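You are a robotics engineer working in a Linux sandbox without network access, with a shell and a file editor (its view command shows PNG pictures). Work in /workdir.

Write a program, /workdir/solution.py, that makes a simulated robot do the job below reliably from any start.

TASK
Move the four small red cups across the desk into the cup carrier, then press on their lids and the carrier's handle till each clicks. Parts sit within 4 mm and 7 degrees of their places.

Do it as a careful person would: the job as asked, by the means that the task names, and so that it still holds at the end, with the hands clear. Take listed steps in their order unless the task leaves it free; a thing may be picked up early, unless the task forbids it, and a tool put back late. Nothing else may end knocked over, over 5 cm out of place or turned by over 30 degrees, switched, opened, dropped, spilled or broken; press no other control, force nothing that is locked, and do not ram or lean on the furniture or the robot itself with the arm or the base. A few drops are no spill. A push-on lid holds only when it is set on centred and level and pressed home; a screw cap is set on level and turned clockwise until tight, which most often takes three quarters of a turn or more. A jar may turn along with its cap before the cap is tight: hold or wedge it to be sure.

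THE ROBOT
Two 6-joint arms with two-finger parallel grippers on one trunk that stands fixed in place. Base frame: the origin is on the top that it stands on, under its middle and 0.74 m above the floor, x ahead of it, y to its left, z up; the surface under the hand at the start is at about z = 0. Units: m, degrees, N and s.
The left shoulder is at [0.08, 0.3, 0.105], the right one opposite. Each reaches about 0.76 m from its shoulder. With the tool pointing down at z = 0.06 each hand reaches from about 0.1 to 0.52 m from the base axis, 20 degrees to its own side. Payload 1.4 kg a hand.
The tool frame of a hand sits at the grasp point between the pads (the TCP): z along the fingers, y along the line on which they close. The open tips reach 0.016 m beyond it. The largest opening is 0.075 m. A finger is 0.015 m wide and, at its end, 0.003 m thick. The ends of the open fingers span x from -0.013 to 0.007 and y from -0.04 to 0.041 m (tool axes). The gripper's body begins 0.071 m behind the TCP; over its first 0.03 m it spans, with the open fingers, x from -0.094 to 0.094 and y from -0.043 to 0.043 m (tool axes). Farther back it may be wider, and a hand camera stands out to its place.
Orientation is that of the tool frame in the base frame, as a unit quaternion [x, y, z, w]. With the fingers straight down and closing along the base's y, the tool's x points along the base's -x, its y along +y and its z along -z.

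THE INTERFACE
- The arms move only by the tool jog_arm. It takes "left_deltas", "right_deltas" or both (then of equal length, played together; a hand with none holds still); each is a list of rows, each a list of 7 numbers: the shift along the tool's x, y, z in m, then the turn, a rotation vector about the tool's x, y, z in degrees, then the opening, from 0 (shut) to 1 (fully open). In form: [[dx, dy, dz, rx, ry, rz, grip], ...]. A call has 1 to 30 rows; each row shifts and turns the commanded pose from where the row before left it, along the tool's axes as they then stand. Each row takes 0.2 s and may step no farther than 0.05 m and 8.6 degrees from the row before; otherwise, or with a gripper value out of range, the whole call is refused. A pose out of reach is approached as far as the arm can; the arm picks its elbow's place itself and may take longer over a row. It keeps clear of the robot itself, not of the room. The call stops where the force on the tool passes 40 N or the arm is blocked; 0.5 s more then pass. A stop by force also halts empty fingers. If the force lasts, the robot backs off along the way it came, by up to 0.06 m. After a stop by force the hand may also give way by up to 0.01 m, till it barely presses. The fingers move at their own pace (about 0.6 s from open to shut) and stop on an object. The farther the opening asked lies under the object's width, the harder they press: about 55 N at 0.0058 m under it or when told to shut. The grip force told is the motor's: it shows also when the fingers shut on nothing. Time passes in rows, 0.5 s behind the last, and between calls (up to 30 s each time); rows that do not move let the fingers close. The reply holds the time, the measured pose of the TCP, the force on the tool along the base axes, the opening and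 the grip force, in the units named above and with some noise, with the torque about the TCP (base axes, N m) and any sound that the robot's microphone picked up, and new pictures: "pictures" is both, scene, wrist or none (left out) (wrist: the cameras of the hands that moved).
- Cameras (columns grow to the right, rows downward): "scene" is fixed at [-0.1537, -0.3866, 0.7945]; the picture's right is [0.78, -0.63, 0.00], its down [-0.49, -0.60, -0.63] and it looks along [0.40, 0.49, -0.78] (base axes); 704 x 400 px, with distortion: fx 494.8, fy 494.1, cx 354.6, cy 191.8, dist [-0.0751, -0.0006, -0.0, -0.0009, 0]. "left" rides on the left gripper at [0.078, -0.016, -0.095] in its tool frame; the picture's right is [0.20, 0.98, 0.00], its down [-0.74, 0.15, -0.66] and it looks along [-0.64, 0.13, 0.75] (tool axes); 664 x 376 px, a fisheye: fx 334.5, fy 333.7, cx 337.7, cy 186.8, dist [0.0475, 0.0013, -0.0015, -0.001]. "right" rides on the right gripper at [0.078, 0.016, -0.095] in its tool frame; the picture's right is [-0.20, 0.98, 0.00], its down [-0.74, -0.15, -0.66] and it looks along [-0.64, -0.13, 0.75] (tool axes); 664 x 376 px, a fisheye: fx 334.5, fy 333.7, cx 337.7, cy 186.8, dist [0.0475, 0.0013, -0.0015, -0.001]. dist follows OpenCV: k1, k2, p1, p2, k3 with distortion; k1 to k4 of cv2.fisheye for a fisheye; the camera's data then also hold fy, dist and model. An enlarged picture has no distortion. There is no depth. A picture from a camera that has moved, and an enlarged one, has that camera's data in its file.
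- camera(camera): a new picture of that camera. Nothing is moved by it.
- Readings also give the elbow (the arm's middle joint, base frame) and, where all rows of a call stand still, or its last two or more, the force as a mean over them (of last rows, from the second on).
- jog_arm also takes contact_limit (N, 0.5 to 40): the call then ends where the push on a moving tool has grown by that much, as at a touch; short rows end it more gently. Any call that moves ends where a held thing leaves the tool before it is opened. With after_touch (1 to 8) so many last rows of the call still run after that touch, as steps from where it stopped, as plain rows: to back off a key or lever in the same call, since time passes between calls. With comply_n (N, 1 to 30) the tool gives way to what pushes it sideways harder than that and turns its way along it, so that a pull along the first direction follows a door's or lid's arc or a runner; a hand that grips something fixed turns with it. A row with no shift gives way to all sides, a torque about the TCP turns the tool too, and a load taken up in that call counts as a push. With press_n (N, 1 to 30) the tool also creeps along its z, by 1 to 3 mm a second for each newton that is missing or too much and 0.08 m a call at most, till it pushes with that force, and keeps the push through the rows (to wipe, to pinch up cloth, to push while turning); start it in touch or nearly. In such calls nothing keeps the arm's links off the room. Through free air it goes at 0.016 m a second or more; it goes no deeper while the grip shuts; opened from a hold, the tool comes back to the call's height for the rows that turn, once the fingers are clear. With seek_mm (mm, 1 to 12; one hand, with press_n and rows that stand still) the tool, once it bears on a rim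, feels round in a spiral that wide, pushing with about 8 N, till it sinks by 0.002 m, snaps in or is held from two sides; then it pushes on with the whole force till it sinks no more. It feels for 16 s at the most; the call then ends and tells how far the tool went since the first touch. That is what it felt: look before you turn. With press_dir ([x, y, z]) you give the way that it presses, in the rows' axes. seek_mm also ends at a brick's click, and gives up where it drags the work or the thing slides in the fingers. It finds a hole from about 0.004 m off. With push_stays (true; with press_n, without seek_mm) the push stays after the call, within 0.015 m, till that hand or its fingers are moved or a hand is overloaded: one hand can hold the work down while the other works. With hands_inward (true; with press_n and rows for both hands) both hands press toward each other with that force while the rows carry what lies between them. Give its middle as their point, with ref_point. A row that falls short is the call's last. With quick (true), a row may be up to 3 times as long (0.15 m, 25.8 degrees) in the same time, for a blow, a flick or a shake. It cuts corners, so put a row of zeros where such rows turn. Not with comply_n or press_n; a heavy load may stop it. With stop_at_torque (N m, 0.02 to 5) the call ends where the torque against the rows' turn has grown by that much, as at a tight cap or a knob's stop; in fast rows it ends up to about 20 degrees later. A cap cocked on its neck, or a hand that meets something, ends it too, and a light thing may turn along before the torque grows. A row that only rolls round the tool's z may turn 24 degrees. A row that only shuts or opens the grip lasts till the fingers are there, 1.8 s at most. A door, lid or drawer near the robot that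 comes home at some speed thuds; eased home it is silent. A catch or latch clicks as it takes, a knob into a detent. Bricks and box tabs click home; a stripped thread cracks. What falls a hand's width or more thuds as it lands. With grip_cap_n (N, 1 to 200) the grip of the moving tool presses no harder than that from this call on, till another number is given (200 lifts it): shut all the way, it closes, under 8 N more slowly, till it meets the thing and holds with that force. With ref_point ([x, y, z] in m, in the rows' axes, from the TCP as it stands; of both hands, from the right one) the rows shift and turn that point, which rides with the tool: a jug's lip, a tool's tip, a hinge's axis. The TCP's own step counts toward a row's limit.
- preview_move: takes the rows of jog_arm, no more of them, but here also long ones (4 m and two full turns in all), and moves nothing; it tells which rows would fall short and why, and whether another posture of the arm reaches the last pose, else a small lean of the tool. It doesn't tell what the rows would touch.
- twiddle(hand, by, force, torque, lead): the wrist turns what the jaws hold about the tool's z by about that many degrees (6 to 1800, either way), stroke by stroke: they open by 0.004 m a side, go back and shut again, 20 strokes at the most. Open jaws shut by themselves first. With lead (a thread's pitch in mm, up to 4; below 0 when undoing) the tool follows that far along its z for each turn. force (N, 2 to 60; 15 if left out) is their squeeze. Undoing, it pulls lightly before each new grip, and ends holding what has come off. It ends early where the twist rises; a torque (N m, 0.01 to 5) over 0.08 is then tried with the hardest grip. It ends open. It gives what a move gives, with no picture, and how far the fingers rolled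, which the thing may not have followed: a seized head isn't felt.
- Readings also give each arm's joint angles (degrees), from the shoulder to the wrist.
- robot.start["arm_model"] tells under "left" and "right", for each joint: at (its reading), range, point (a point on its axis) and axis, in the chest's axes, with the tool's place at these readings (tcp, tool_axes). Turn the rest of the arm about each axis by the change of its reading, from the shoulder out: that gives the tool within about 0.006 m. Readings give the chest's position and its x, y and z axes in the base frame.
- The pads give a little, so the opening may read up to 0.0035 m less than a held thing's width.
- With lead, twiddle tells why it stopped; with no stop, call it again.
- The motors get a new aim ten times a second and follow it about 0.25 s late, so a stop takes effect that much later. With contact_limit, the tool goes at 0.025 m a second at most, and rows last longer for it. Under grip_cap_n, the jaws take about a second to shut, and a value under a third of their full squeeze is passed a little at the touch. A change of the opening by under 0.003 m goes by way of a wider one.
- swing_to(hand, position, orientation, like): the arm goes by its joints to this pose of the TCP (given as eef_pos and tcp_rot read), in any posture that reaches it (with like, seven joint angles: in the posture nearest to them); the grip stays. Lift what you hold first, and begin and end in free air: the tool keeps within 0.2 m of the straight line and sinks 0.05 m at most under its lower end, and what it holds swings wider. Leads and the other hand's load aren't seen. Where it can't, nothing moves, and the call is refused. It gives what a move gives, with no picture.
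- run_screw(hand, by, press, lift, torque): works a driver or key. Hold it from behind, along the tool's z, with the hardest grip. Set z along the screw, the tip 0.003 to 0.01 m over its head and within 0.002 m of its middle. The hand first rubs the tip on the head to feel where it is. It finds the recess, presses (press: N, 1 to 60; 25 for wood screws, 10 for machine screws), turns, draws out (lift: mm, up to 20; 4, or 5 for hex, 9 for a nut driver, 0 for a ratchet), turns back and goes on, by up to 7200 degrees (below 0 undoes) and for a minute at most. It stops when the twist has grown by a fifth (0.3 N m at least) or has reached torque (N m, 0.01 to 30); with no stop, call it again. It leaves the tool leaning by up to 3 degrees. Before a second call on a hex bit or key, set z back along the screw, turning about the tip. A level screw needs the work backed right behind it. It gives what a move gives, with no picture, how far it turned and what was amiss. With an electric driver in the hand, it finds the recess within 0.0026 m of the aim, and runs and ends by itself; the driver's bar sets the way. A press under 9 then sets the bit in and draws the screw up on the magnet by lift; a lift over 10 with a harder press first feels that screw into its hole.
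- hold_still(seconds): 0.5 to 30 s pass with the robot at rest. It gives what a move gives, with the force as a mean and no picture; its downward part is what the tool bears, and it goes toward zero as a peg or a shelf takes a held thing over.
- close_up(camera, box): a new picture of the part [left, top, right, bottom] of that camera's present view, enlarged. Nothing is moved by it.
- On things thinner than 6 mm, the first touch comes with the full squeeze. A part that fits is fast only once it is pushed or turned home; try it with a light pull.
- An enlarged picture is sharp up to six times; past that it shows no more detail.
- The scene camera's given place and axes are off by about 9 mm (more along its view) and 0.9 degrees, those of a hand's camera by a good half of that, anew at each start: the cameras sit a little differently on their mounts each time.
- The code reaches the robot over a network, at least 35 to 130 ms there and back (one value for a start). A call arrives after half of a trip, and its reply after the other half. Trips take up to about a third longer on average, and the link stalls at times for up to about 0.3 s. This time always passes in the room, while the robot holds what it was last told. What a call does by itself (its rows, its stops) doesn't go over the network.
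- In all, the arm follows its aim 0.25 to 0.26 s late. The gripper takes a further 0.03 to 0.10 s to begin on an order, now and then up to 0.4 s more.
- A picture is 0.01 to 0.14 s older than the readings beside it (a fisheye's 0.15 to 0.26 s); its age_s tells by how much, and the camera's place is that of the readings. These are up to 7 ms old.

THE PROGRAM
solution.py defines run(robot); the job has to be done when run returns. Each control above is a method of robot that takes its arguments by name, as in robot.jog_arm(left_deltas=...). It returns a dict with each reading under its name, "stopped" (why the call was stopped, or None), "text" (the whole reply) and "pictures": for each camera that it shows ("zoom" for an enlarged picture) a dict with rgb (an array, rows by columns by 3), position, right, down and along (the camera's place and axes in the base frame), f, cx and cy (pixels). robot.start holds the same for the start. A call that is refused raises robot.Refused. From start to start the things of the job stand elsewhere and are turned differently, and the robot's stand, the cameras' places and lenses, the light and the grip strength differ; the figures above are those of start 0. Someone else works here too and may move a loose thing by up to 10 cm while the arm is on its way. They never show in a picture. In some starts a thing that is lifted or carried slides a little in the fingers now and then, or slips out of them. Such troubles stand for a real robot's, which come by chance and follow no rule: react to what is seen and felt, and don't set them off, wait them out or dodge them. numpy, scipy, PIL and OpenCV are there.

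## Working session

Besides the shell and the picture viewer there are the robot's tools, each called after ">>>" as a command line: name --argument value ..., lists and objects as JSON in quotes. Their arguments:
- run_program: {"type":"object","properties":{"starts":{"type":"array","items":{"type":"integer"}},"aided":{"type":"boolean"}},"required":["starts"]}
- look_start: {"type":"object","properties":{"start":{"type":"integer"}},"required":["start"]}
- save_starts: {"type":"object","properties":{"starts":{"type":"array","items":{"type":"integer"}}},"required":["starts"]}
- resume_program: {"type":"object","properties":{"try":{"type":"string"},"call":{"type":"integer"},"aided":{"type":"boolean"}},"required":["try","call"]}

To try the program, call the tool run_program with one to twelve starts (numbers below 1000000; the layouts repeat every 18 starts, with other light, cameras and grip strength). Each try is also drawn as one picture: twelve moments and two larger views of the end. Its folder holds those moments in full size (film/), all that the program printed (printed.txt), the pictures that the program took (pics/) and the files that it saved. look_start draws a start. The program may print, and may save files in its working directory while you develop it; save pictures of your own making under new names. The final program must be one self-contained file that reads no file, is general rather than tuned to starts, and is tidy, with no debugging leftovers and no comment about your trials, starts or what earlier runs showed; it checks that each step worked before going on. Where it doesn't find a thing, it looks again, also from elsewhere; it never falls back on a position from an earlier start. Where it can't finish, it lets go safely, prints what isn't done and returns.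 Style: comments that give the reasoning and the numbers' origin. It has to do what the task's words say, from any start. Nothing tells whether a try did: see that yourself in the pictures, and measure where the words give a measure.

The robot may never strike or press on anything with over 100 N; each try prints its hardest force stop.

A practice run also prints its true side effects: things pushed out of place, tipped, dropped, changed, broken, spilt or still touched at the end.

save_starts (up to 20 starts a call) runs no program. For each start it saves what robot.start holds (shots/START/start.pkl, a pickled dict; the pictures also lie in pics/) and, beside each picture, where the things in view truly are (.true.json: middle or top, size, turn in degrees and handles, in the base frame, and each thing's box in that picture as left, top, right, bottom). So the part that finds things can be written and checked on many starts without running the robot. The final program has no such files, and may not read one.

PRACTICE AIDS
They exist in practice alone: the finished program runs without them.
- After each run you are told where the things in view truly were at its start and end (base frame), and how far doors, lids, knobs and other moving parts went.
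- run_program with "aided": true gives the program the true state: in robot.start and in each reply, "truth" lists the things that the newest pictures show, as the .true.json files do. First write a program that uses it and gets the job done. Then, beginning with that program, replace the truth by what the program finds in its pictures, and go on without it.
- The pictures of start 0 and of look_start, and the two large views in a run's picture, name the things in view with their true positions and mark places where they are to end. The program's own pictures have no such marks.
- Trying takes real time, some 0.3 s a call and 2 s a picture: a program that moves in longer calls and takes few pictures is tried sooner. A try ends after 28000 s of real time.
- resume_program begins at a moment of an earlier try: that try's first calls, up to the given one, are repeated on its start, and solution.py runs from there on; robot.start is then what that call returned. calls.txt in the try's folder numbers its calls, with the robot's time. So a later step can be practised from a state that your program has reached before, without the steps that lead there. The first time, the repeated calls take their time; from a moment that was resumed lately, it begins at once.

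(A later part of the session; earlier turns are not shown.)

```bash
cd /workdir/dev; ls; wc -l src/*; cat src/10_head.py src/20_shapes.py
```

```text
a.png
a1.png
b.png
base.py
build.sh
camcls.py
debug.py
e1.py
e2.py
e3.py
e4.py
e5.py
ed.py
ev.py
f1.py
f10.py
f2.py
f3.py
f4.py
f5.py
f6.py
f7.py
f8.py
f9.py
good_024_debug.py
kin.py
lg.sh
lib.py
lids.py
m0.png
m1.png
m2.png
mont.py
p1.py
p2.py
p3.py
p4.py
p5.py
r1.py
r2.py
sheet.py
show.py
sm.py
src
src_v1
src_v2
src_v3
src_v4
src_v5
t1.py
t10.py
t11.py
t12.py
t13.py
t14.py
t15.py
t16.py
t17.py
t18.py
t19.py
t2.py
t20.py
t21.py
t22.py
t23.py
t24.py
t3.py
t4.py
t5.py
t6.py
t7.py
t8.py
t9.py
vis.py
x1.py
x2.py
x3.py
   91 src/10_head.py
  228 src/20_shapes.py
  155 src/30_vision.py
  264 src/40_arm.py
  168 src/50_desk.py
  497 src/60_job.py
 1403 total
"""Puts four cups into a carrier, clicks their lids on, and clicks the carrier's handle in.

The joints are soft and the readings lie millimetres and degrees off the truth, so no place is
taken on trust: the hand's camera measures the held part and its seat in one picture, by fitting
their known outlines to the picture's edges, and the hand moves by the difference.
Lengths are in metres, angles in radians unless they are said to be degrees.
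"""
from contextlib import suppress

import cv2
import numpy as np
from scipy.optimize import least_squares
from scipy.spatial.transform import Rotation

X, Y, Z = np.eye(3)
DEG = np.pi / 180


class Setback(Exception):
    """Something is not as expected, so the step begins anew with a fresh look."""


class Failed(Exception):
    """The job cannot be finished; the text says why."""


# ------------------------------------------------------------------------------------ geometry

def length(v):
    return np.linalg.norm(v, axis=-1)


def unit(v):
    return v / (length(v)[..., None] + 1e-12)


def turn(vector):
    """Rotation matrix of a rotation vector."""
    return cv2.Rodrigues(np.asarray(vector, float))[0]


def turn_vector(matrix):
    return Rotation.from_matrix(matrix).as_rotvec()


def swing(a, b):
    """The shortest rotation, as a vector, that lays the unit vector a on b."""
    axis = np.cross(a, b)
    return unit(axis) * np.arctan2(length(axis), a @ b)


def heading(v):
    return np.arctan2(v[1], v[0])


def grid(*axes):
    return np.stack(np.meshgrid(*axes, indexing='ij'), -1).reshape(-1, len(axes))


def pointing(yaw, pitch):
    """Tool axes with a level closing line and the fingers leaning by pitch toward yaw."""
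    return turn(yaw * Z) @ turn((np.pi - pitch) * Y)


class Pose:
    """A place p with axes R (as columns). Calling it takes points from its frame to the outer one."""

    def __init__(self, p=(0, 0, 0), R=np.eye(3)):
        self.p, self.R = np.array(p, float), np.array(R, float)

    def __call__(self, points):
        return points @ self.R.T + self.p

    def __matmul__(self, other):
        return Pose(self(other.p), self.R @ other.R)

    def inverse(self):
        return Pose(-self.p @ self.R, self.R.T)

    def moved(self, shift, rotation=(0, 0, 0)):
        """Shifted, and turned about its own origin, both in the outer frame's axes."""
        return Pose(self.p + shift, turn(rotation) @ self.R)

    def less(self, other):
        """The shift and the rotation vector that take the other pose to this one."""
        return np.r_[self.p - other.p, turn_vector(self.R @ other.R.T)]

    def tilt(self):
        return np.arccos(np.clip(self.R[2, 2], -1, 1))


# -------------------------------------------------------------------------------------- shapes
# Sizes of the kit's parts and of the fingers, measured in enlarged pictures. A part's origin is
# the middle of its foot. outline(eye) gives points on its visible edges, the outward normals there
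# and the colour cue that falls off across each; solid(points) tells which points lie within it.

DARK, RED, ORANGE, GREY, HIDDEN = range(5)
MAT = 0.010                # top of the mat; the bare desk is at 0


def edge(eye, points, tangents, outward, cue, bulge=0.0):
    """One stretch of outline; bulge is the radius to which the edge is rounded."""
    normals = unit(np.cross(tangents, points - eye))
    normals *= np.copysign(1, (normals * outward).sum(-1))[:, None]
    return points + bulge * normals, normals, np.full(len(points), cue)


def ring(eye, centre, radius, cue, bulge=0.0, count=48, facing=1):
    angle = (np.arange(count) + 0.5) * 2 * np.pi / count
    out = np.c_[np.cos(angle), np.sin(angle), 0 * angle]
    return edge(eye, centre + radius * out, np.cross(Z, out), facing * out, cue, bulge)


def line(eye, a, b, outward, cue, step=0.004):
    count = max(2, round(length(np.subtract(b, a)) / step))
    share = (np.arange(count)[:, None] + 0.5) / count
    return edge(eye, a + share * np.subtract(b, a), np.subtract(b, a), outward, cue)


def hoops(*sizes):
    """Eight points on each of these circles (radius, z)."""
    return np.array([(r * np.cos(a), r * np.sin(a), z) for r, z in sizes for a in np.arange(8) * np.pi / 4])


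def joined(stretches):
    return tuple(np.concatenate(column) for column in zip(*stretches))


def visible(shape, eye):
    """The shape's outline, less what the shape itself covers."""
    points, normals, cues = shape.outline(eye)
    steps = np.r_[0.0005:0.012:0.001, 0.012:0.13:0.003][:, None, None]
    beside, sight = points + 0.0002 * normals, unit(eye - points)
    shown = ~shape.solid(beside + steps * sight).any(0)
    if shape.cue in (DARK, ORANGE):            # all of one colour: an edge also needs a free background
        shown &= ~shape.solid(beside - steps * sight).any(0)
    return points[shown], normals[shown], cues[shown]


class Cup:
    name, cue, radius, height = 'cup', RED, 0.0295, 0.076
    lean, support = 0.04, 0.6
    hull, gaps, squeeze = hoops((0.022, 0), (0.026, 0.038), (0.03, 0.076)), (0.042, 0.06), 6
    entry, stages, widths = 0.0335, (0.025, 0.008, 0.004), np.arange(0.85, 0.99, 0.015)
    rim, foot, flare = 0.02845, 0.02065, 0.1048      # middle of the rolled rim; wall r = foot + flare z

    def outline(self, eye):
        # The wall's two sides as seen from the eye are where its tangent planes touch the cone.
        cosine = np.clip((self.foot + self.flare * eye[2]) / max(length(eye[:2]), 1e-6), -1, 1)
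        points, normals, cues = ring(eye, (self.height - 0.001) * Z, self.rim, GREY, 0.001, 64)
        # Between them the rim is seen against the wall, so there it is the red that ends.
        near = unit(points[:, :2]) @ unit(eye[:2]) > cosine + 0.1
        normals[near], cues[near] = -normals[near], RED
        # The red print begins 2.3 mm above the foot.
        stretches = [(points, normals, cues), ring(eye, 0.0023 * Z, 0.0209, RED)]
        for angle in heading(eye) + np.array([-1, 1]) * np.arccos(cosine):
            out = turn(angle * Z) @ X
            stretches.append(line(eye, *[(self.foot + self.flare * z) * out + z * Z for z in (0.006, 0.068)], out, RED))
        return joined(stretches)

    def solid(self, points):
        z = points[..., 2]
        return length(points[..., :2]) < np.interp(z, (0, 0.074), (0.0204, 0.0281), 0, 0)


class Lid:
    name, cue, radius, height = 'lid', DARK, 0.031, 0.016
    lean, support = 0.15, 0.78                       # it may lie aslant on the mat's edge
    hull, gaps, squeeze = hoops((0.031, 0), (0.026, 0.016)), (0.046, 0.064), 30
    entry, stages, widths = 0.006, (0.03, 0.01, 0.005), (1.0,)
    rings = ((0.0305, 0.0005, 0.0005), (0.0287, 0.0046, 0.002), (0.0237, 0.0139, 0.002))  # r, z, bulge

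    def outline(self, eye):
        return joined([ring(eye, z * Z, r, DARK, bulge, 64) for r, z, bulge in self.rings])

    def solid(self, points):
        z = points[..., 2]
        radius = np.interp(z, (0, 0.005, 0.0066, 0.0145, 0.0158), (0.0308, 0.0305, 0.0275, 0.0254, 0.0237), 0, 0)
        return length(points[..., :2]) < radius


class Handle:
    """A flat part in its x-z plane: a loop on a stem, which ends in the tab that clicks."""
    name, cue, radius, height = 'handle', ORANGE, 0.036, 0.118
    lean, support = 0.05, 0.7
    hull = np.vstack([grid((-0.012, 0.012), (0,), (0, 0.04)), grid((-0.036, 0.036), (0,), (0.08, 0.118))])
    gaps, squeeze = (0.0025, 0.012), 45
    entry, stages, widths = 0.018, (0.075, 0.03, 0.008, 0.005), (1.0,)
    # Slabs with rounded corners: half width, half thickness, bottom, top, corner radius.
    tab, stem = (0.0079, 0.0024, 0, 0.0182, 0), (0.0118, 0.0035, 0.0182, 0.085, 0)
    loop, window = (0.0359, 0.0035, 0.081, 0.118, 0.008), (0.0265, 0.0035, 0.090, 0.109, 0.003)

    def __init__(self, free):
        self.slabs = [self.stem, self.loop] + [self.tab] * free       # the tab shows only out of a slot

    def outline(self, eye):
        stretches = []
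        for slab in (*self.slabs, self.window):
            (width, half, low, top, corner), sign = slab, -1 if slab is self.window else 1
            middle, inner = (low + top) / 2 * Z, np.array([width - corner, 0, (top - low) / 2 - corner])
            for out, along in ((X, Z), (-X, Z), (Z, X), (-Z, X)):
                side, reach = middle + out * (inner + corner), along * inner
                stretches += [line(eye, side - reach + half * face, side + reach + half * face, sign * out + face,
                                   ORANGE, 0.003) for face in (-Y, Y)]
            # Seen edge on, it ends where the line of sight grazes a corner.
            for quarter in grid((-1, 1), (0,), (-1, 1)) if sign > 0 else ():
                centre = middle + quarter * inner
                out = unit(np.cross(Y, centre - eye))
                out *= np.sign(out @ quarter)
                if (out * quarter >= 0).all():
                    point = centre + corner * out
                    stretches.append(line(eye, point - 0.8 * half * Y, point + 0.8 * half * Y, out, ORANGE, 0.0008))
        return joined(stretches)

    def solid(self, points):
        def within(width, half, low, top, corner):
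            x = np.maximum(np.abs(points[..., 0]) - width + corner, 0)
            z = np.maximum(np.abs(points[..., 2] - (low + top) / 2) - (top - low) / 2 + corner, 0)
            return (np.abs(points[..., 1]) < half) & (np.hypot(x, z) <= corner)
        return np.any([within(*slab) for slab in self.slabs], 0) & ~within(*self.window)


class Seat:
    """The place of a part's foot in the carrier's frame."""

    def __init__(self, shape, place):
        self.shape, self.place, self.filled = shape, place, False


class Carrier:
    """The top plate with four holes and the slot (along x), and the parts that sit in it so far."""
    name, cue, radius, height = 'carrier', GREY, 0.082, 0.037
    lean, support = 0.05, 0.6
    holes = grid((-0.0431, 0.0431), (-0.0431, 0.0431), (0.0035,))     # where the cups' feet rest
    hole_radius, corner, slot = 0.0243, 0.016, (0.008, 0.0025)

    def __init__(self):
        self.seats = ([Seat(CUP, hole) for hole in self.holes]
                      + [Seat(LID, hole + (CUP.height - LID.entry) * Z) for hole in self.holes]
                      + [Seat(HANDLE, (self.height - HANDLE.entry) * Z)])

    @property
    def parts(self):
        return [(seat.shape, seat.place) for seat in self.seats if seat.filled]

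    def empty(self, shape=None):
        """The empty seats, for this shape or for any, in the task's order."""
        return [seat for seat in self.seats if not seat.filled and shape in (None, seat.shape)]

    def outline(self, eye):
        top, straight = self.height * Z, self.radius - self.corner
        stretches = [ring(eye, hole * (1, 1, 0) + top, self.hole_radius, GREY, count=32, facing=-1)
                     for hole in self.holes]
        for out, along in ((X, Y), (-X, Y), (Y, X), (-Y, X)):
            middle = top + self.radius * out
            stretches.append(line(eye, middle - straight * along, middle + straight * along, out, GREY, 0.007))
            middle, reach = top + out * (*self.slot, 0), 0.8 * along * (*self.slot, 0)
            stretches.append(line(eye, middle - reach, middle + reach, out, DARK, 0.002))
        for shape, place in self.parts:
            points, normals, cues = visible(shape, eye - place)
            above = points[:, 2] + place[2] > self.height
            stretches.append((points[above] + place, normals[above], cues[above]))
        return joined(stretches)

    def solid(self, points):
        inside = np.zeros(points.shape[:-1], bool)
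        for shape, place in self.parts:
            inside |= shape.solid(points - place)
        return inside


class Squeezed:
    """A held part: the fingers narrow a paper cup along its y axis, and the plate hides what has sunk in."""

    def __init__(self, shape, width, sunk=0.0):
        self.shape = FREE_HANDLE if shape is HANDLE else shape
        self.cue, self.height, self.scale, self.sunk = shape.cue, shape.height, np.array([1, width, 1]), sunk

    def outline(self, eye):
        points, normals, cues = self.shape.outline(eye / self.scale)
        above = points[:, 2] > self.sunk - 0.001
        return points[above] * self.scale, unit(normals[above] / self.scale), cues[above]

    def solid(self, points):
        return self.shape.solid(points / self.scale)


class Fingers:
    """Both fingers in the tool frame. Columns: z, x of the back edge, thickness."""
    cue, height, front = DARK, 0.0, 0.0065
    table = np.array([(16, -7.2, 2.4), (13, -9.6, 2.9), (8, -14.3, 3.8), (0, -20.7, 5.2), (-10, -27.3, 7),
                      (-20, -33.9, 11), (-30, -55, 21), (-43, -94, 28)]) / 1000

    def __init__(self, gap):
        self.gap = gap

    def corners(self, side):
        """The corners of one finger's cross sections: inner back, outer front, inner front, outer back."""
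        z, back, thick = self.table.T
        inner, outer = side * self.gap / 2 + 0 * z, side * (self.gap / 2 + thick)
        front = self.front + 0 * z
        return [np.c_[x, y, z] for x, y in ((back, inner), (front, outer), (front, inner), (back, outer))]

    def outline(self, eye):
        stretches = []
        for side in (-1, 1):
            inner, outer, front, _ = self.corners(side)
            stretches += [line(eye, inner[i], inner[i + 1], -side * Y - X, DARK, 0.003) for i in range(5)]
            stretches += [line(eye, outer[i], outer[i + 1], side * Y, DARK, 0.003) for i in range(4)]
            stretches.append(line(eye, front[0], outer[0], Z, DARK))
        return joined(stretches)

    def solid(self, points):
        return np.zeros(points.shape[:-1], bool)


CUP, LID, HANDLE, FREE_HANDLE = Cup(), Lid(), Handle(free=False), Handle(free=True)
```

```bash
cd /workdir/dev; cat src/30_vision.py
```

```text
# -------------------------------------------------------------------------------------- vision

def camera_pose(picture):
    axes = np.array([picture['right'], picture['down'], picture['along']]).T
    return Pose(picture['position'], Rotation.from_matrix(axes).as_matrix())


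class View:
    """A picture with its camera's pose, in which known shapes are searched for and measured."""

    def __init__(self, picture, pose):
        self.pose, self.lens, self.dist = pose, picture.get('model'), picture.get('dist')
        self.focal = np.array([picture['f'], picture.get('fy', picture['f'])])
        self.centre = np.array([picture['cx'], picture['cy']])
        self.rgb = cv2.GaussianBlur(picture['rgb'].astype(np.float32), (0, 0), 0.8)
        r, g, b = cv2.split(self.rgb)
        most, least = np.maximum(np.maximum(r, g), b), np.minimum(np.minimum(r, g), b)
        # The cues are ratios, so that exposure drops out, scaled to change by about 1 across a good edge.
        self.cues = np.dstack([-np.log(most + 10) / 0.7, np.maximum(r - g, 0) / (r + g + 20) / 0.4,
                               np.clip(np.minimum(2 * (g - b), r - g - 0.7 * b) / (r + 20) / 0.25, 0, 1),
                               np.clip(1.6 - (most - least) / (most + 10) / 0.2, 0, 1), 0 * r])
        self.cues[[0, -1], :, HIDDEN] = self.cues[:, [0, -1], HIDDEN] = 1
        # The level from which a cue counts as that colour; black is half as bright as the brighter parts.
        self.least = {DARK: np.percentile(self.cues[::4, ::4, DARK], 25) + 1, RED: 0.8, ORANGE: 0.6, GREY: 0.6}

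    def pixels(self, points):
        c = (points - self.pose.p) @ self.pose.R
        u = c[..., :2] / np.maximum(c[..., 2:], 1e-4)
        r2, k = (u * u).sum(-1, keepdims=True) + 1e-12, self.dist
        if self.lens == 'fisheye':
            angle = np.arctan(np.sqrt(r2))
            u = u * angle / np.sqrt(r2) * np.polyval([*k[::-1], 1], angle * angle)
        elif self.lens:
            u = u * np.polyval([k[4], k[1], k[0], 1], np.minimum(r2, 2))
        return u * self.focal + self.centre

    def cues_at(self, points):
        rows, columns = self.rgb.shape[:2]
        u = np.clip(self.pixels(points) + 0.5, 0, (columns - 1, rows - 1)).astype(int)
        return self.cues[u[..., 1], u[..., 0]]

    def hide(self, points, margin=4, hidden=1):
        """Marks as hidden, or as shown again, the hull of these points and margin pixels round it."""
        points = points[(points - self.pose.p) @ self.pose.R[:, 2] > 0.01]
        if len(points) > 2:
            hull = cv2.convexHull(np.clip(self.pixels(points), -4000, 4000).astype(np.int32))
            mask = np.zeros(self.rgb.shape[:2], np.uint8)
            cv2.fillConvexPoly(mask, hull, 1)
            cv2.polylines(mask, [hull], True, 1, 2 * margin + 1)
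            self.cues[mask > 0, HIDDEN] = hidden

    def outline(self, shape, pose):
        points, normals, cues = visible(shape, pose.inverse()(self.pose.p))
        return pose(points), normals @ pose.R.T, cues

    def contrast(self, points, normals, cues, reach):
        """How well (0..1) the picture changes as it should across each point, and whether it shows."""
        inner, outer = self.cues_at(points - reach * normals), self.cues_at(points + reach * normals)
        drop = inner - outer
        drop[..., GREY] = inner[..., GREY] * np.minimum(4 * np.abs(drop[..., DARK]) + drop[..., GREY], 1)
        value = np.clip(drop[..., np.arange(len(cues)), cues], 0, 1)
        return value, inner[..., HIDDEN] + outer[..., HIDDEN] == 0

    def match(self, shape, pose, shifts, reach):
        """A score (0..1) for each shift of the shape; what is hidden counts as a poor match."""
        outline = self.outline(shape, pose)
        points, normals, cues = (column[::max(1, len(column) // 50)] for column in outline)
        value, shown = self.contrast(points + shifts[:, None], normals, cues, reach)
        return np.where(shown, value, 0.25).mean(1)

    def edges(self, points, normals, cues, width):
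        """For each point: pixels to the best edge within width, pixels per metre, found, shown."""
        at = self.pixels(points)
        along = unit(self.pixels(points + 1e-4 * np.cross(normals, points - self.pose.p)) - at)
        across = along[:, ::-1] * (1, -1)
        scale = ((self.pixels(points + 1e-5 * normals) - at) * across).sum(1) / 1e-5
        across, scale = across * np.sign(scale)[:, None], np.maximum(np.abs(scale), 1)
        offsets = np.arange(-width - 1, width + 1.01, 0.5)
        path = (at[:, None] + offsets[:, None] * across[:, None]).astype(np.float32)
        profile = sum(cv2.remap(self.rgb, path + side * along[:, None].astype(np.float32), None,
                                cv2.INTER_LINEAR, borderMode=cv2.BORDER_REPLICATE) for side in (-1, 0, 1)) / 3
        slope = length(profile[:, 2:] - profile[:, :-2])
        before, here, after = slope[:, :-2], slope[:, 1:-1], slope[:, 2:]
        offsets, step = offsets[2:-2], normals / scale[:, None]
        value, shown = self.contrast(points + offsets[:, None, None] * step, step, cues, 1.8)
        peaks = here * (here >= before) * (here > after) * (here > 2) * ((value > 0.12) & shown).T
        best = np.arange(len(at)), np.argmax(peaks * np.exp(-0.5 * (offsets / width) ** 2), 1)
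        # A parabola through the three samples round the peak places the edge between pixels.
        fraction = 0.25 * (before - after)[best] / np.minimum((before - 2 * here + after)[best], -1e-9)
        found = peaks[best] > 0
        return np.where(found, offsets[best[1]] + fraction, 0), scale, found, shown[len(offsets) // 2]

    def fit(self, shape, guess, spread, search=0.0, axes=np.eye(3)):
        """The shape's pose near a guess whose error has the spreads (along the axes, and about them).

        The result also tells the share of the visible outline that lies on edges (support), the share
        of the outline that is visible (seen) and the spreads that are left.
        """
        spread, pose = np.asarray(spread, float), guess
        if search:
            sight = unit(guess.p + shape.height / 2 * Z - self.pose.p)
            side = unit(np.cross(sight, X + Y + Z))
            steps = np.linspace(-search, search, 19)
            shifts = grid(steps, steps, steps[1::4]) @ np.array([side, np.cross(sight, side), sight])
            score = self.match(shape, guess, shifts, max(search / 9, 0.001))
            pose = guess.moved(shifts[np.argmax(score - 0.01 * length(shifts @ axes / spread[:3]) ** 2)])
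        for width in (7, 5, 3, 2, 2):
            points, normals, cues = self.outline(shape, pose)
            offset, scale, found, shown = self.edges(points, normals, cues, width)
            slopes = scale[:, None] * np.c_[normals @ axes, np.cross(points - pose.p, normals) @ axes] * spread
            drift = np.r_[(pose.p - guess.p) @ axes, turn_vector(pose.R @ guess.R.T) @ axes] / spread
            change = np.zeros(6)
            for softness in (0.6, 0.4, 0.25, 0.25):
                weight = found / (1 + ((offset - slopes @ change) / (softness * width)) ** 2) ** 2
                normal = slopes.T @ (slopes * weight[:, None]) + np.eye(6)
                change = np.linalg.solve(normal, slopes.T @ (weight * offset) - drift)
            pose = pose.moved(*(change * spread).reshape(2, 3) @ axes.T)
        pose.support = (found & shown & (np.abs(offset - slopes @ change) < 1)).sum() / max(shown.sum(), 1)
        pose.merit = weight.sum() / max(shown.sum(), 1)
        pose.seen, pose.spread = shown.mean(), spread * np.sqrt(np.diag(np.linalg.inv(normal)))
        return pose

    def coloured(self, shape, pose):
        """Whether the shape's own colour lies just within its outline."""
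        points, normals, cues = self.outline(shape, pose)
        inner = self.cues_at((points - 0.003 * normals)[cues == shape.cue])
        levels = inner[inner[:, HIDDEN] == 0, shape.cue]
        return len(levels) > 5 and np.percentile(levels, 75) > self.least[shape.cue]

    def find(self, shape, area, z, yaws=(0,), strict=1.0):
        """All things of this shape that stand in the area (x, x, y, y) at about height z, best first."""
        shifts = grid(*[np.arange(-0.03, 0.031, 0.004)] * 2, (0,))
        hits = []
        for tile in grid(*(np.arange(low + 0.03, high + 0.03, 0.064) for low, high in (area[:2], area[2:])), (z,)):
            cues = self.cues_at(tile + shifts + 0.6 * shape.height * Z)
            if not (cues[cues[:, HIDDEN] == 0, shape.cue] > self.least[shape.cue]).any():
                continue
            for yaw in yaws:
                pose = Pose(tile, turn(yaw * Z))
                score = self.match(shape, pose, shifts, 0.004)
                hits.append((score.max(), pose.moved(shifts[np.argmax(score)])))
        tried, things = [], []
        for score, pose in sorted(hits, key=lambda hit: -hit[0])[:24]:
            if score < 0.42 or any(length((pose.p - p)[:2]) < 0.02 for p in tried):
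                continue
            tried.append(pose.p)
            pose = self.fit(shape, pose, (0.01, 0.01, 0.008, shape.lean, shape.lean, 0.1), 0.008)
            # What is so far off that it cannot be placed to 6 mm cannot be told from other things either.
            if (pose.support > strict * shape.support and pose.seen > 0.45 and pose.spread[:2].max() < 0.006
                    and self.coloured(shape, pose)
                    and all(length((pose.p - other.p)[:2]) > 1.5 * shape.radius for other in things)):
                things.append(pose)
        return things
```

```bash
cd /workdir/dev; cat src/40_arm.py
```

```text
# ----------------------------------------------------------------------------------------- arm

class Arm:
    """One arm with its hand and camera. Its poses are the readings, corrected by what the camera saw."""
    joints = [0, 1, 3, 4, 5, 6]                # the third joint of the readings does not move
    opening, shut = 0.075, 0.002               # the widest gap, and one that no part leaves
    reversal = np.array([0.5, 1.5, 1.0, 0.6, 0.4, 0.2])      # how much a joint's turning back is shunned
    # Half the gears' play, measured against the camera. Gravity takes it up in the joints that it loads.
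    backlash = np.array([0.15, 0.03, 0.02, 0.03, 0.1, 0.06]) * DEG

    def __init__(self, robot, side):
        self.robot, self.side = robot, side
        model, chest = robot.start['arm_model'][side], np.array(robot.start['chest position'])
        self.zero, self.limits = (np.radians(np.array(model[key])[self.joints]) for key in ('at', 'range'))
        self.pivots = np.array(model['point'])[self.joints] + chest
        self.axes = unit(np.array(model['axis'])[self.joints])
        self.tool = Pose(model['tcp'] + chest, Rotation.from_matrix(np.array(model['tool_axes']).T).as_matrix())
        self.base = self.pivots[0] * (1, 1, 0)
        self.lead = np.zeros(6)                # command less reading, for each joint
        self.friction = np.ones(6)             # as a multiple of the usual; learnt from the moves
        self.bend = np.zeros(6)                # truth less reading, for each joint
        self.offset = np.zeros(3)              # truth less reading, for the arm's foot
        self.play = np.zeros(6)                # link less motor, for each joint
        self.went = np.zeros(6)                # by how much each joint turned in the last call
        self.grip, self.load, self.held, self.width, self.clicks = 1.0, None, None, 1.0, 0
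        self.awake = False                     # whether it has looked round and is calibrated
        self.read(robot.start)
        self.mount = self.given_mount = self.reading.inverse() @ camera_pose(robot.start['pictures'][side])

    # Kinematics.

    def chain(self, angles):
        """The tool's pose at these joint angles, and its Jacobian."""
        frame, axes, pivots = Pose(), [], []
        for axis, pivot, angle in zip(self.axes, self.pivots, angles - self.zero):
            axes.append(frame.R @ axis)
            pivots.append(frame(pivot))
            rotation = turn(axis * angle)
            frame = frame @ Pose(pivot - rotation @ pivot, rotation)
        tool = frame @ self.tool
        return tool, np.vstack([np.cross(axes, tool.p - pivots).T, np.transpose(axes)])

    def solve(self, pose, angles=None, margin=2.5 * DEG):
        """Joint angles that bring the tool to this pose, or None if it is out of reach."""
        angles = self.zero if angles is None else angles
        for _ in range(25):
            tool, jacobian = self.chain(angles)
            tool = self.corrected(tool, jacobian)
            error = pose.less(tool)
            if length(error) < 3e-5:
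                within = (angles > self.limits[:, 0] + margin) & (angles < self.limits[:, 1] - margin)
                return angles if within.all() and 40 * DEG < angles[2] < 150 * DEG else None
            step = np.linalg.solve(jacobian.T @ jacobian + 1e-5 * np.eye(6), jacobian.T @ error)
            angles = angles + step / max(1, np.abs(step).max() / 0.4)
        return None

    def corrected(self, tool, jacobian, way=1):
        shift, rotation = (jacobian @ self.bend).reshape(2, 3)
        return tool.moved(way * (shift + self.offset), way * rotation)

    def bearing(self, point):
        return heading(point - self.base)

    def reachable(self, pose, angles=None):
        """The pose, leaning outward (about the load's foot) as far as the wrist's limit asks, and its angles."""
        axis, pivot = turn(self.bearing(pose.p) * Z) @ -Y, pose(self.held.p) if self.load else pose.p
        for lean in np.arange(0, 45, 1.5) * DEG:
            leaning = Pose(pivot, turn(lean * axis)) @ pose.moved(-pivot)
            solution = self.solve(leaning, angles)
            if solution is not None:
                return leaning, solution
        raise Setback(f'the {self.side} hand cannot reach {pose.p.round(3)}')

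    def between(self, a, b, share):
        """A pose on the straight line; the hand turns with the arm, so that the wrist stays in range."""
        p = a.p + share * (b.p - a.p)
        first, last = (turn(-self.bearing(end.p) * Z) @ end.R for end in (a, b))
        return Pose(p, turn(self.bearing(p) * Z) @ turn(share * turn_vector(last @ first.T)) @ first)

    # Readings and pictures.

    def read(self, reply):
        def value(name):
            return np.array(reply[f'{self.side}_{name}'], float)
        self.reading = Pose(value('eef_pos'), Rotation.from_quat(value('tcp_rot')).as_matrix())
        self.angles = np.radians(value('joint angles')[self.joints])
        self.gap, self.force = float(value('finger_gap')), value('contact_force')
        self.jacobian = self.chain(self.angles)[1]
        self.clicks += any(sound in str(reply.get('heard')) for sound in ('click', 'snap'))
        return reply

    @property
    def pose(self):
        return self.corrected(self.reading.moved(*(self.jacobian @ self.play).reshape(2, 3)), self.jacobian)

    def snapshot(self):
        picture = self.robot.camera(camera=self.side)['pictures'][self.side]
        self.reading = camera_pose(picture) @ self.given_mount.inverse()
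        return picture, self.reading.moved(*(self.jacobian @ self.play).reshape(2, 3)), self.jacobian, self.gap

    def view(self, snapshot=None, loaded=True):
        """What the hand's camera sees, with the hand itself and its load masked."""
        picture, reading, jacobian, gap = snapshot or self.snapshot()
        tool = self.corrected(reading, jacobian)
        view = View(picture, tool @ self.mount)
        for side in (-1, 1):
            corners = np.array(Fingers(gap).corners(side))
            for section in range(corners.shape[1] - 1):
                view.hide(tool(corners[:, section:section + 2].reshape(-1, 3)))
        view.hide(tool(grid((-0.094, -0.04, 0.007), np.linspace(-0.07, 0.07, 5), (-0.08, -0.069))))
        if self.load and loaded:
            view.hide(view.outline(Squeezed(self.load, self.width), tool @ self.held)[0])
        elif self.load is HANDLE:
            # Its loop stands out in front of the fingers, and tells best how far it has slid.
            view.hide(tool(grid((0.012, 0.04), (0, 0.0035), (-0.05, -0.01))), 12, hidden=0)
        return view

    def calibrate(self, snapshots):
        """Finds how the camera really sits, from the open fingers in pictures with different backgrounds."""
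        picture = dict(snapshots[0][0], rgb=np.max([snapshot[0]['rgb'] for snapshot in snapshots], 0))
        fingers = View(picture, self.mount).fit(Fingers(snapshots[0][3]), Pose(), [0.005] * 3 + [0.006] * 3, 0.013)
        if fingers.support < 0.6:
            raise Setback(f'the {self.side} camera does not show its fingers')
        self.mount = fingers.inverse() @ self.mount

    def anchor(self, sightings, guess, known):
        """Finds the joints' errors from sightings of one thing that lies level on the mat; returns its pose.

        A sighting is a snapshot and the thing's pose in the camera's frame. The guess may be known to be right.
        """
        def level(x):
            return Pose((*(guess.p[:2] + x[9:11]), MAT), turn((heading(guess.R[:, 0]) + x[11]) * Z))

        def misfit(x):
            self.bend, self.offset = x[:6], x[6:9]
            misses = [(self.corrected(*snapshot[1:3]) @ self.mount @ pose).less(level(x)) for snapshot, pose in sightings]
            # The wrist's joints are off the most. In the arm's first pose the fingertips are off the least.
            tips = self.corrected(*self.chain(self.zero)).p - self.tool.p
            return np.r_[np.ravel(misses / np.repeat((0.002, 0.5 * DEG), 3)), tips / 0.005,
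                         self.bend / np.repeat((0.7 * DEG, 2.5 * DEG), 3), known * x[9:] / (0.002, 0.002, 0.5 * DEG)]

        best = least_squares(misfit, np.zeros(12), x_scale=0.01, loss='soft_l1', f_scale=2).x
        self.bend, self.offset = best[:6], best[6:9]
        return level(best)

    # Moves.

    def slack(self, point):
        """How far friction lets each joint trail its command; the shoulder's grows with the reach."""
        shoulder = max(2.5 * length((point - self.base)[:2]), 0.35)
        return np.array([0.25, shoulder, 0.75, 0.55, 0.45, 0.5]) * DEG * self.friction

    def jog(self, rows, **options):
        """Plays rows of shift and turn, which nothing should stop, and checks that the load is still there."""
        before, rows = self.reading, [[*map(float, row), self.grip] for row in rows]
        for first in range(0, len(rows), 30):
            reply = self.read(self.robot.jog_arm(**{f'{self.side}_deltas': rows[first:first + 30]}, **options))
            if self.load and self.gap < self.shut:
                name, self.load, self.lead = self.load.name, None, np.zeros(6)
                raise Setback(f'the {name} slipped out of the fingers')
            if reply['stopped'] or 'out of reach' in reply['text']:
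                self.lead = np.zeros(6)
                raise Setback(f'the {self.side} hand did not get where it was sent')
        self.went = np.linalg.solve(self.jacobian, self.reading.less(before))
        self.lead = self.lead - self.went
        self.play = np.clip(self.play - self.went, -self.backlash, self.backlash)

    def wait(self, rows, **options):
        self.jog([np.zeros(6)] * rows, **options)

    def move(self, *corners, step=0.03, touch=False):
        """Goes through these poses in straight lines, slowing at each.

        With touch the last pose may lie beyond a stop: the soft joints turn the rest of the way into
        a push of about 0.7 N a millimetre, which lasts till the next move.
        """
        start, play, rows = self.pose, self.play, []
        command = self.reading.moved(*(self.jacobian @ self.lead).reshape(2, 3))
        lead = np.clip(self.lead, -self.slack(start.p), self.slack(start.p))
        # The model's angles differ a little from the read ones, so the path is taken from the model alone.
        solution = self.solve(start, self.angles, -5 * DEG)
        angles = moved_to = self.angles if solution is None else solution
        for corner in corners:
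            corner = self.reachable(corner, angles)[0]
            size = max(length(corner.p - start.p) / step, length(corner.less(start)[3:]) / (5 * DEG))
            count = int(np.ceil(1.3 * size + 0.5 * (size > 0.3) + 1e-6))
            for share in np.arange(1, count + 1) / count:
                share -= 0.5 * np.sin(2 * np.pi * share) / (2 * np.pi)
                pose, angles = self.reachable(self.between(start, corner, share), angles)
                # Each joint's command runs ahead by its slack, in the direction in which it goes.
                moving, way = np.abs(angles - moved_to) > 0.1 * DEG, np.sign(angles - moved_to)
                lead = np.where(moving, way * self.slack(pose.p), lead)
                play = np.where(moving, -way * self.backlash, play)
                moved_to = np.where(moving, angles, moved_to)
                jacobian = self.chain(angles)[1]
                aim = self.corrected(pose, jacobian, -1).moved(*(jacobian @ (lead - play)).reshape(2, 3))
                # A row may step 0.05 m and 8.6 degrees at the most.
                parts = int(max(length(aim.p - command.p) / 0.048, length(aim.less(command)[3:]) / (8.3 * DEG))) + 1
                for left in range(parts, 0, -1):
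                    change = command.inverse() @ aim
                    shift, rotation = change.p / left, turn_vector(change.R) / left
                    rows.append(np.r_[shift, rotation / DEG])
                    command = command @ Pose(shift, turn(rotation))
            start = corner
        self.jog(rows + [np.zeros(6)])
        self.play = play if len(corners) > 1 else self.play
        self.lead = lead + touch * np.linalg.solve(self.jacobian, start.less(self.pose))

    def nudge(self, error, jacobian):
        """One small step against an error that is scaled, like the Jacobian, by what is tolerated.

        A joint that turns back must first cross its dead band, which is known only roughly. So the step
        uses as few joints as will do, prefers those that go on as they went, and falls a little short.
        """
        options = []
        for used in grid(*[(False, True)] * 6)[1:]:
            part, step = jacobian[:, used] * DEG, np.zeros(6)
            step[used] = np.linalg.solve(part.T @ part + 0.3 * np.eye(used.sum()), part.T @ error) * DEG
            cost = length(error - jacobian @ step) ** 2 + 0.15 * used.sum() + self.reversal @ (step * self.lead < 0)
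            options.append((cost, step))
        step = min(options, key=lambda option: option[0])[1]
        way, slack, was = np.sign(step), self.slack(self.reading.p), self.lead
        back = way * was < 0
        ahead = np.where(back, slack - 0.12 * DEG, np.maximum(slack, way * was + 0.06 * DEG * (way * was > slack)))
        self.lead = np.where(way != 0, step + self.play + way * (ahead + self.backlash), was)
        row = (self.jacobian @ (self.lead - was)).reshape(2, 3) @ self.reading.R / 2
        self.jog([np.r_[row[0], row[1] / DEG]] * 2 + [np.zeros(6)] * 2)
        # A joint that has moved stands at the edge of its band, which tells how wide that is.
        went = way * self.went > 0.07 * DEG
        self.friction *= np.where(went, np.clip(way * self.lead / slack, 0.5, 1.8) ** 0.2, 1)
        self.friction = np.clip(self.friction, 0.4, 1.5)
        self.lead = np.where(went, way * self.slack(self.reading.p), self.lead)

    def settle(self, pose, within, point=np.zeros(3)):
        """Goes to a pose nearby and makes up for what friction leaves at a point of the tool frame."""
        pose = self.reachable(pose, self.angles)[0]
        if length(pose(point) - self.pose(point)) > 0.006 or length(pose.less(self.pose)[3:]) > 2.5 * DEG:
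            self.move(pose, step=0.01)
        # Height and turns matter less than the place over the desk.
        tolerance = np.array([within, within, 0.003, 1.4 * DEG, 1.4 * DEG, 2 * DEG])
        for _ in range(4):
            now, jacobian = self.pose, self.jacobian.copy()
            error = np.r_[pose(point) - now(point), pose.less(now)[3:]] / tolerance
            # In free air the friction reads as 6 N at the most; more is a touch, against which no step helps.
            if length(error) < 1.4 or self.force[2] > 8:
                break
            jacobian[:3] += np.cross(jacobian[3:].T, now.R @ point).T
            self.nudge(error, jacobian / tolerance[:, None])

    def fingers(self, gap, **options):
        self.grip = float(np.clip(gap / self.opening, 0, 1))
        self.wait(3, **options)

    def cloud(self, gap, loaded=True):
        """Points on the hand, its camera and its load, in the tool frame, for keeping clear of things."""
        fingers = np.array([Fingers(gap).corners(side) for side in (-1, 1)])
        points = [fingers.reshape(-1, 3), (fingers[:, :2] + fingers[:, 2:]).reshape(-1, 3) / 2,
                  grid(np.linspace(-0.094, 0.006, 6), np.linspace(-0.045, 0.045, 5), (-0.06,)),
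                  self.mount.p + grid((-0.04, -0.01, 0.018), (-0.012, 0.012), (-0.005, 0.011))]
        # The wrist is a round body whose axis runs 0.044 m behind the fingers.
        points.append(hoops((0.035, -0.08), (0.035, -0.13), (0.035, -0.18)) - 0.044 * X)
        return np.vstack(points + [self.held(self.load.hull)] if self.load and loaded else points)
```

```bash
cd /workdir/dev; cat src/50_desk.py
```

```text
# ---------------------------------------------------------------------------------------- desk

class Desk:
    """What is known of the things on the desk, and the ways and grasps that keep clear of them."""
    area = (-0.02, 0.62, -0.30, 0.58)          # what the arms can reach of it: x, x, y, y
    robot = [(0, 0, 0.055, 1.0), (0.06, 0.3, 0.05, 0.2), (0.06, -0.3, 0.05, 0.2)]    # mast and arms' feet

    def __init__(self):
        self.carrier, self.at, self.home = Carrier(), None, None
        self.loose = {CUP: [], LID: [], HANDLE: []}
        self.tried = []                        # tool poses of the grasps so far; one that failed is shunned
        self.vacant = []                       # places where a close look did not show the expected thing

    def fixtures(self, points):
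        """Distance to the leaflet and to the next kit, which stand fixed about the carrier's first place.

        The leaflet is a sloping board 0.42 m wide whose foot is 0.21 m behind the carrier; the next
        kit's parts, up to 0.055 m high, begin 0.31 m to its right.
        """
        x, y, z = np.moveaxis(points - self.home * (1, 1, 0), -1, 0)
        leaflet = np.maximum((0.21 + 0.5 * z - x) * 0.89, np.abs(y - 0.015) - 0.22)
        return np.minimum(leaflet, np.max([y + 0.31, -0.06 - x, z - 0.055], 0))

    def may_hold(self, shape, point, eye):
        """Whether a loose thing can stand there, and be seen: not in the carrier, on the robot or in the leaflet."""
        # A seated part looks much like a loose one that lies farther off behind it.
        middle = point + shape.height / 2 * Z
        if self.carrier.solid(self.at.inverse()(middle + np.arange(0, 0.3, 0.004)[:, None] * unit(eye - middle))).any():
            return False
        within = self.at.inverse()(point)
        if np.abs(within[:2]).max() < self.carrier.radius + 0.012:
            return within[2] > 0.008
        return (all(length(point[:2] - post[:2]) > post[2] + 0.015 for post in self.robot)
                and self.fixtures(point * (1, 1, 0)) > 0)

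    def note(self, view, shape, area=None, z=MAT, trusted=True):
        """Enters the things of this shape that the view shows at about that height, and returns them."""
        yaws = np.arange(0, 180, 20) * DEG if shape is HANDLE else (0,)
        # In a small area that is searched from close by, a poorer match is no chance match.
        found = view.find(shape, area or self.area, z, yaws, 0.8 if area else 1)
        found = [pose for pose in found if self.may_hold(shape, pose.p, view.pose.p)]
        for pose in found:
            same = [old for old in self.loose[shape] if length((old.p - pose.p)[:2]) < 0.045]
            if trusted or not same:
                self.loose[shape] = [old for old in self.loose[shape] if old not in same] + [pose]
        return found

    def note_all(self, view, trusted=True):
        for shape in self.loose:
            if self.carrier.empty(shape):
                self.note(view, shape, trusted=trusted)

    def lacks(self, shape):
        """Whether fewer loose things are known than are needed; one at a place found vacant does not count."""
        known = sum(all(length((pose.p - place)[:2]) > 0.02 for place in self.vacant) for pose in self.loose[shape])
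        return known < len(self.carrier.empty(shape))

    def forget(self, shape, point):
        self.loose[shape] = [old for old in self.loose[shape] if length((old.p - point)[:2]) > 0.045]

    def posts(self, without=None):
        """Everything in the way as upright cylinders (x, y, radius, top), but for what stands at a point."""
        things = [(shape, pose) for shape, poses in self.loose.items() for pose in poses]
        posts = list(self.robot)
        if self.at:
            things += [(shape, self.at @ Pose(place)) for shape, place in self.carrier.parts]
            posts += [(*p[:2], 0.04, MAT + self.carrier.height) for p in self.at(grid(*[(-0.047, 0, 0.047)] * 2, (0,)))]
        for shape, pose in things:
            if without is not None and length((pose.p - without)[:2]) < 0.03:
                continue
            if shape is HANDLE:
                posts += [(*p[:2], 0.008, pose.p[2] + shape.height) for p in pose(grid(np.linspace(-0.03, 0.03, 7), (0,), (0,)))]
            else:
                posts.append((*pose.p[:2], shape.radius, pose.p[2] + shape.height))
        return np.array(posts)

    def clearance(self, points, without=None):
        posts = self.posts(without)
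        beside = length(points[:, None, :2] - posts[:, :2]) - posts[:, 2]
        above = points[:, 2:] - posts[:, 3]
        gaps = np.where((beside > 0) & (above > 0), np.hypot(beside, above), np.maximum(beside, above))
        return min(gaps.min(), self.fixtures(points).min()) if self.at else gaps.min()

    def route(self, arm, goal):
        """Corners of a way up, across and down to the goal: the shortest that clears everything by 0.02 m."""
        start, cloud, options = arm.pose, arm.cloud(arm.gap), []
        middle = arm.between(start, goal, 0.5)
        outward = turn(arm.bearing(middle.p) * Z) @ X
        lowest = max(start.p[2], goal.p[2])
        for top in np.arange(lowest, max(lowest, 0.23) + 0.005, 0.02):
            for bow in (0, -0.05, -0.1, 0.05):
                corners = [start, middle.moved(bow * outward), goal] if bow else [start, goal]
                try:
                    corners = [arm.reachable(pose.moved((top - pose.p[2]) * Z), arm.angles)[0] for pose in corners]
                except Setback:
                    continue
                legs = list(zip(corners, corners[1:]))
                poses = [arm.between(a, b, share) for a, b in legs for share in np.linspace(0, 1, 13)]
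                clear = min(self.clearance(pose(cloud)) for pose in poses)
                cost = sum(length(b.p - a.p) for a, b in legs) + 2 * top + 30 * max(0.02 - clear, 0)
                options.append((cost, corners))
                if clear >= 0.02:
                    break
            if options and clear >= 0.02:
                break
        if not options:
            raise Setback(f'the {arm.side} hand has no way to {goal.p.round(3)}')
        corners = min(options, key=lambda option: option[0])[1]
        # A rise or a descent of a few millimetres is made on the way across.
        return corners[int(corners[0].p[2] - start.p[2] < 0.004):-1] + [corners[-1]] * int(
            corners[-1].p[2] - goal.p[2] > 0.004) + [goal]

    def grasp(self, arm, thing, seat):
        """The best way for this arm to hold the thing, and to bring it to its seat.

        Returns its cost, about 1 for each millimetre of room that is lacking, and the tool's pose in the
        thing's frame; or infinity and None.
        """
        shape, bearing = seat.shape, arm.bearing(thing.p)
        cloud, options, frame = arm.cloud(arm.opening, loaded=False), [], gripping_frame(shape, thing)
        yaws = (0, np.pi) if shape is HANDLE else bearing + np.arange(-90, 91, 15) * DEG
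        for pitch, yaw in grid((10, 15, 20, 25, 30), yaws):
            hold = pinch(shape, yaw, pitch * DEG)
            tool = frame @ hold
            clear = min(self.clearance(tool(cloud) + rise * Z, thing.p) for rise in (0, 0.03))
            aside = np.arccos(np.cos(heading(-tool.R[:, 0]) - bearing)) / DEG
            # On a lid that lies aslant the closing line should be level, or a finger lands on the mat.
            slant = abs(tool.R[2, 1]) / DEG
            cost = abs(pitch - 14) / 5 + aside / 30 + slant / 2 + 1000 * max(0.015 - clear, 0)
            cost += 3 * sum(length(tool.less(old) / np.repeat((0.02, 12 * DEG), 3)) < 1 for old in self.tried)
            options.append((cost, hold, pitch * DEG))
        # The robot stops an arm that passes within 0.11 m of the mast, or reaches that near the other's foot.
        room = min(length(np.linspace(arm.base, thing.p, 20)[:, :2]).min() - 0.115,
                   length((thing.p - arm.base * (1, -1, 1))[:2]) - 0.18)
        for cost, hold, pitch in sorted(options, key=lambda option: option[0]):
            poses = [(frame @ hold).moved(rise * Z) for rise in (-0.008, 0.03)]
            if shape is not HANDLE:
                place = self.at(seat.place) + (shape.entry + 0.015) * Z
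                poses.append(Pose(place) @ pinch(shape, arm.bearing(place), pitch - 2 * DEG))
            if all(arm.solve(pose) is not None for pose in poses):
                return cost + 300 * max(-room, 0), hold
        return np.inf, None


def around(point, reach):
    return point[0] - reach, point[0] + reach, point[1] - reach, point[1] + reach


def gripping_frame(shape, thing):
    """A thing's pose; for a round one without its spin, which the camera cannot see."""
    return thing if shape is HANDLE else Pose(thing.p, turn(swing(Z, thing.R[:, 2])))


def pinch(shape, yaw, pitch):
    """The tool's pose in the frame of a thing that it holds."""
    if shape is CUP:
        # The rim is the widest part; it lies 23 mm above the fingertips, which leaves it room to slide.
        point, height = np.array([-0.006, 0, -0.007]), CUP.height
    elif shape is LID:
        # The skirt is only 6 mm high, so the tips go down to the desk; they touch 3 mm before they seem to.
        point, height = np.array([0, 0, 0.013]), 0.003 + 0.003 * np.cos(pitch) + 0.0055 * np.sin(pitch)
    else:
        # The pads lie across both bars of the loop, so that it cannot swing.
        point, height = np.array([-0.004, 0, 0]), 0.083
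    axes = pointing(yaw, pitch)
    return Pose(height * Z - axes @ point, axes)
```

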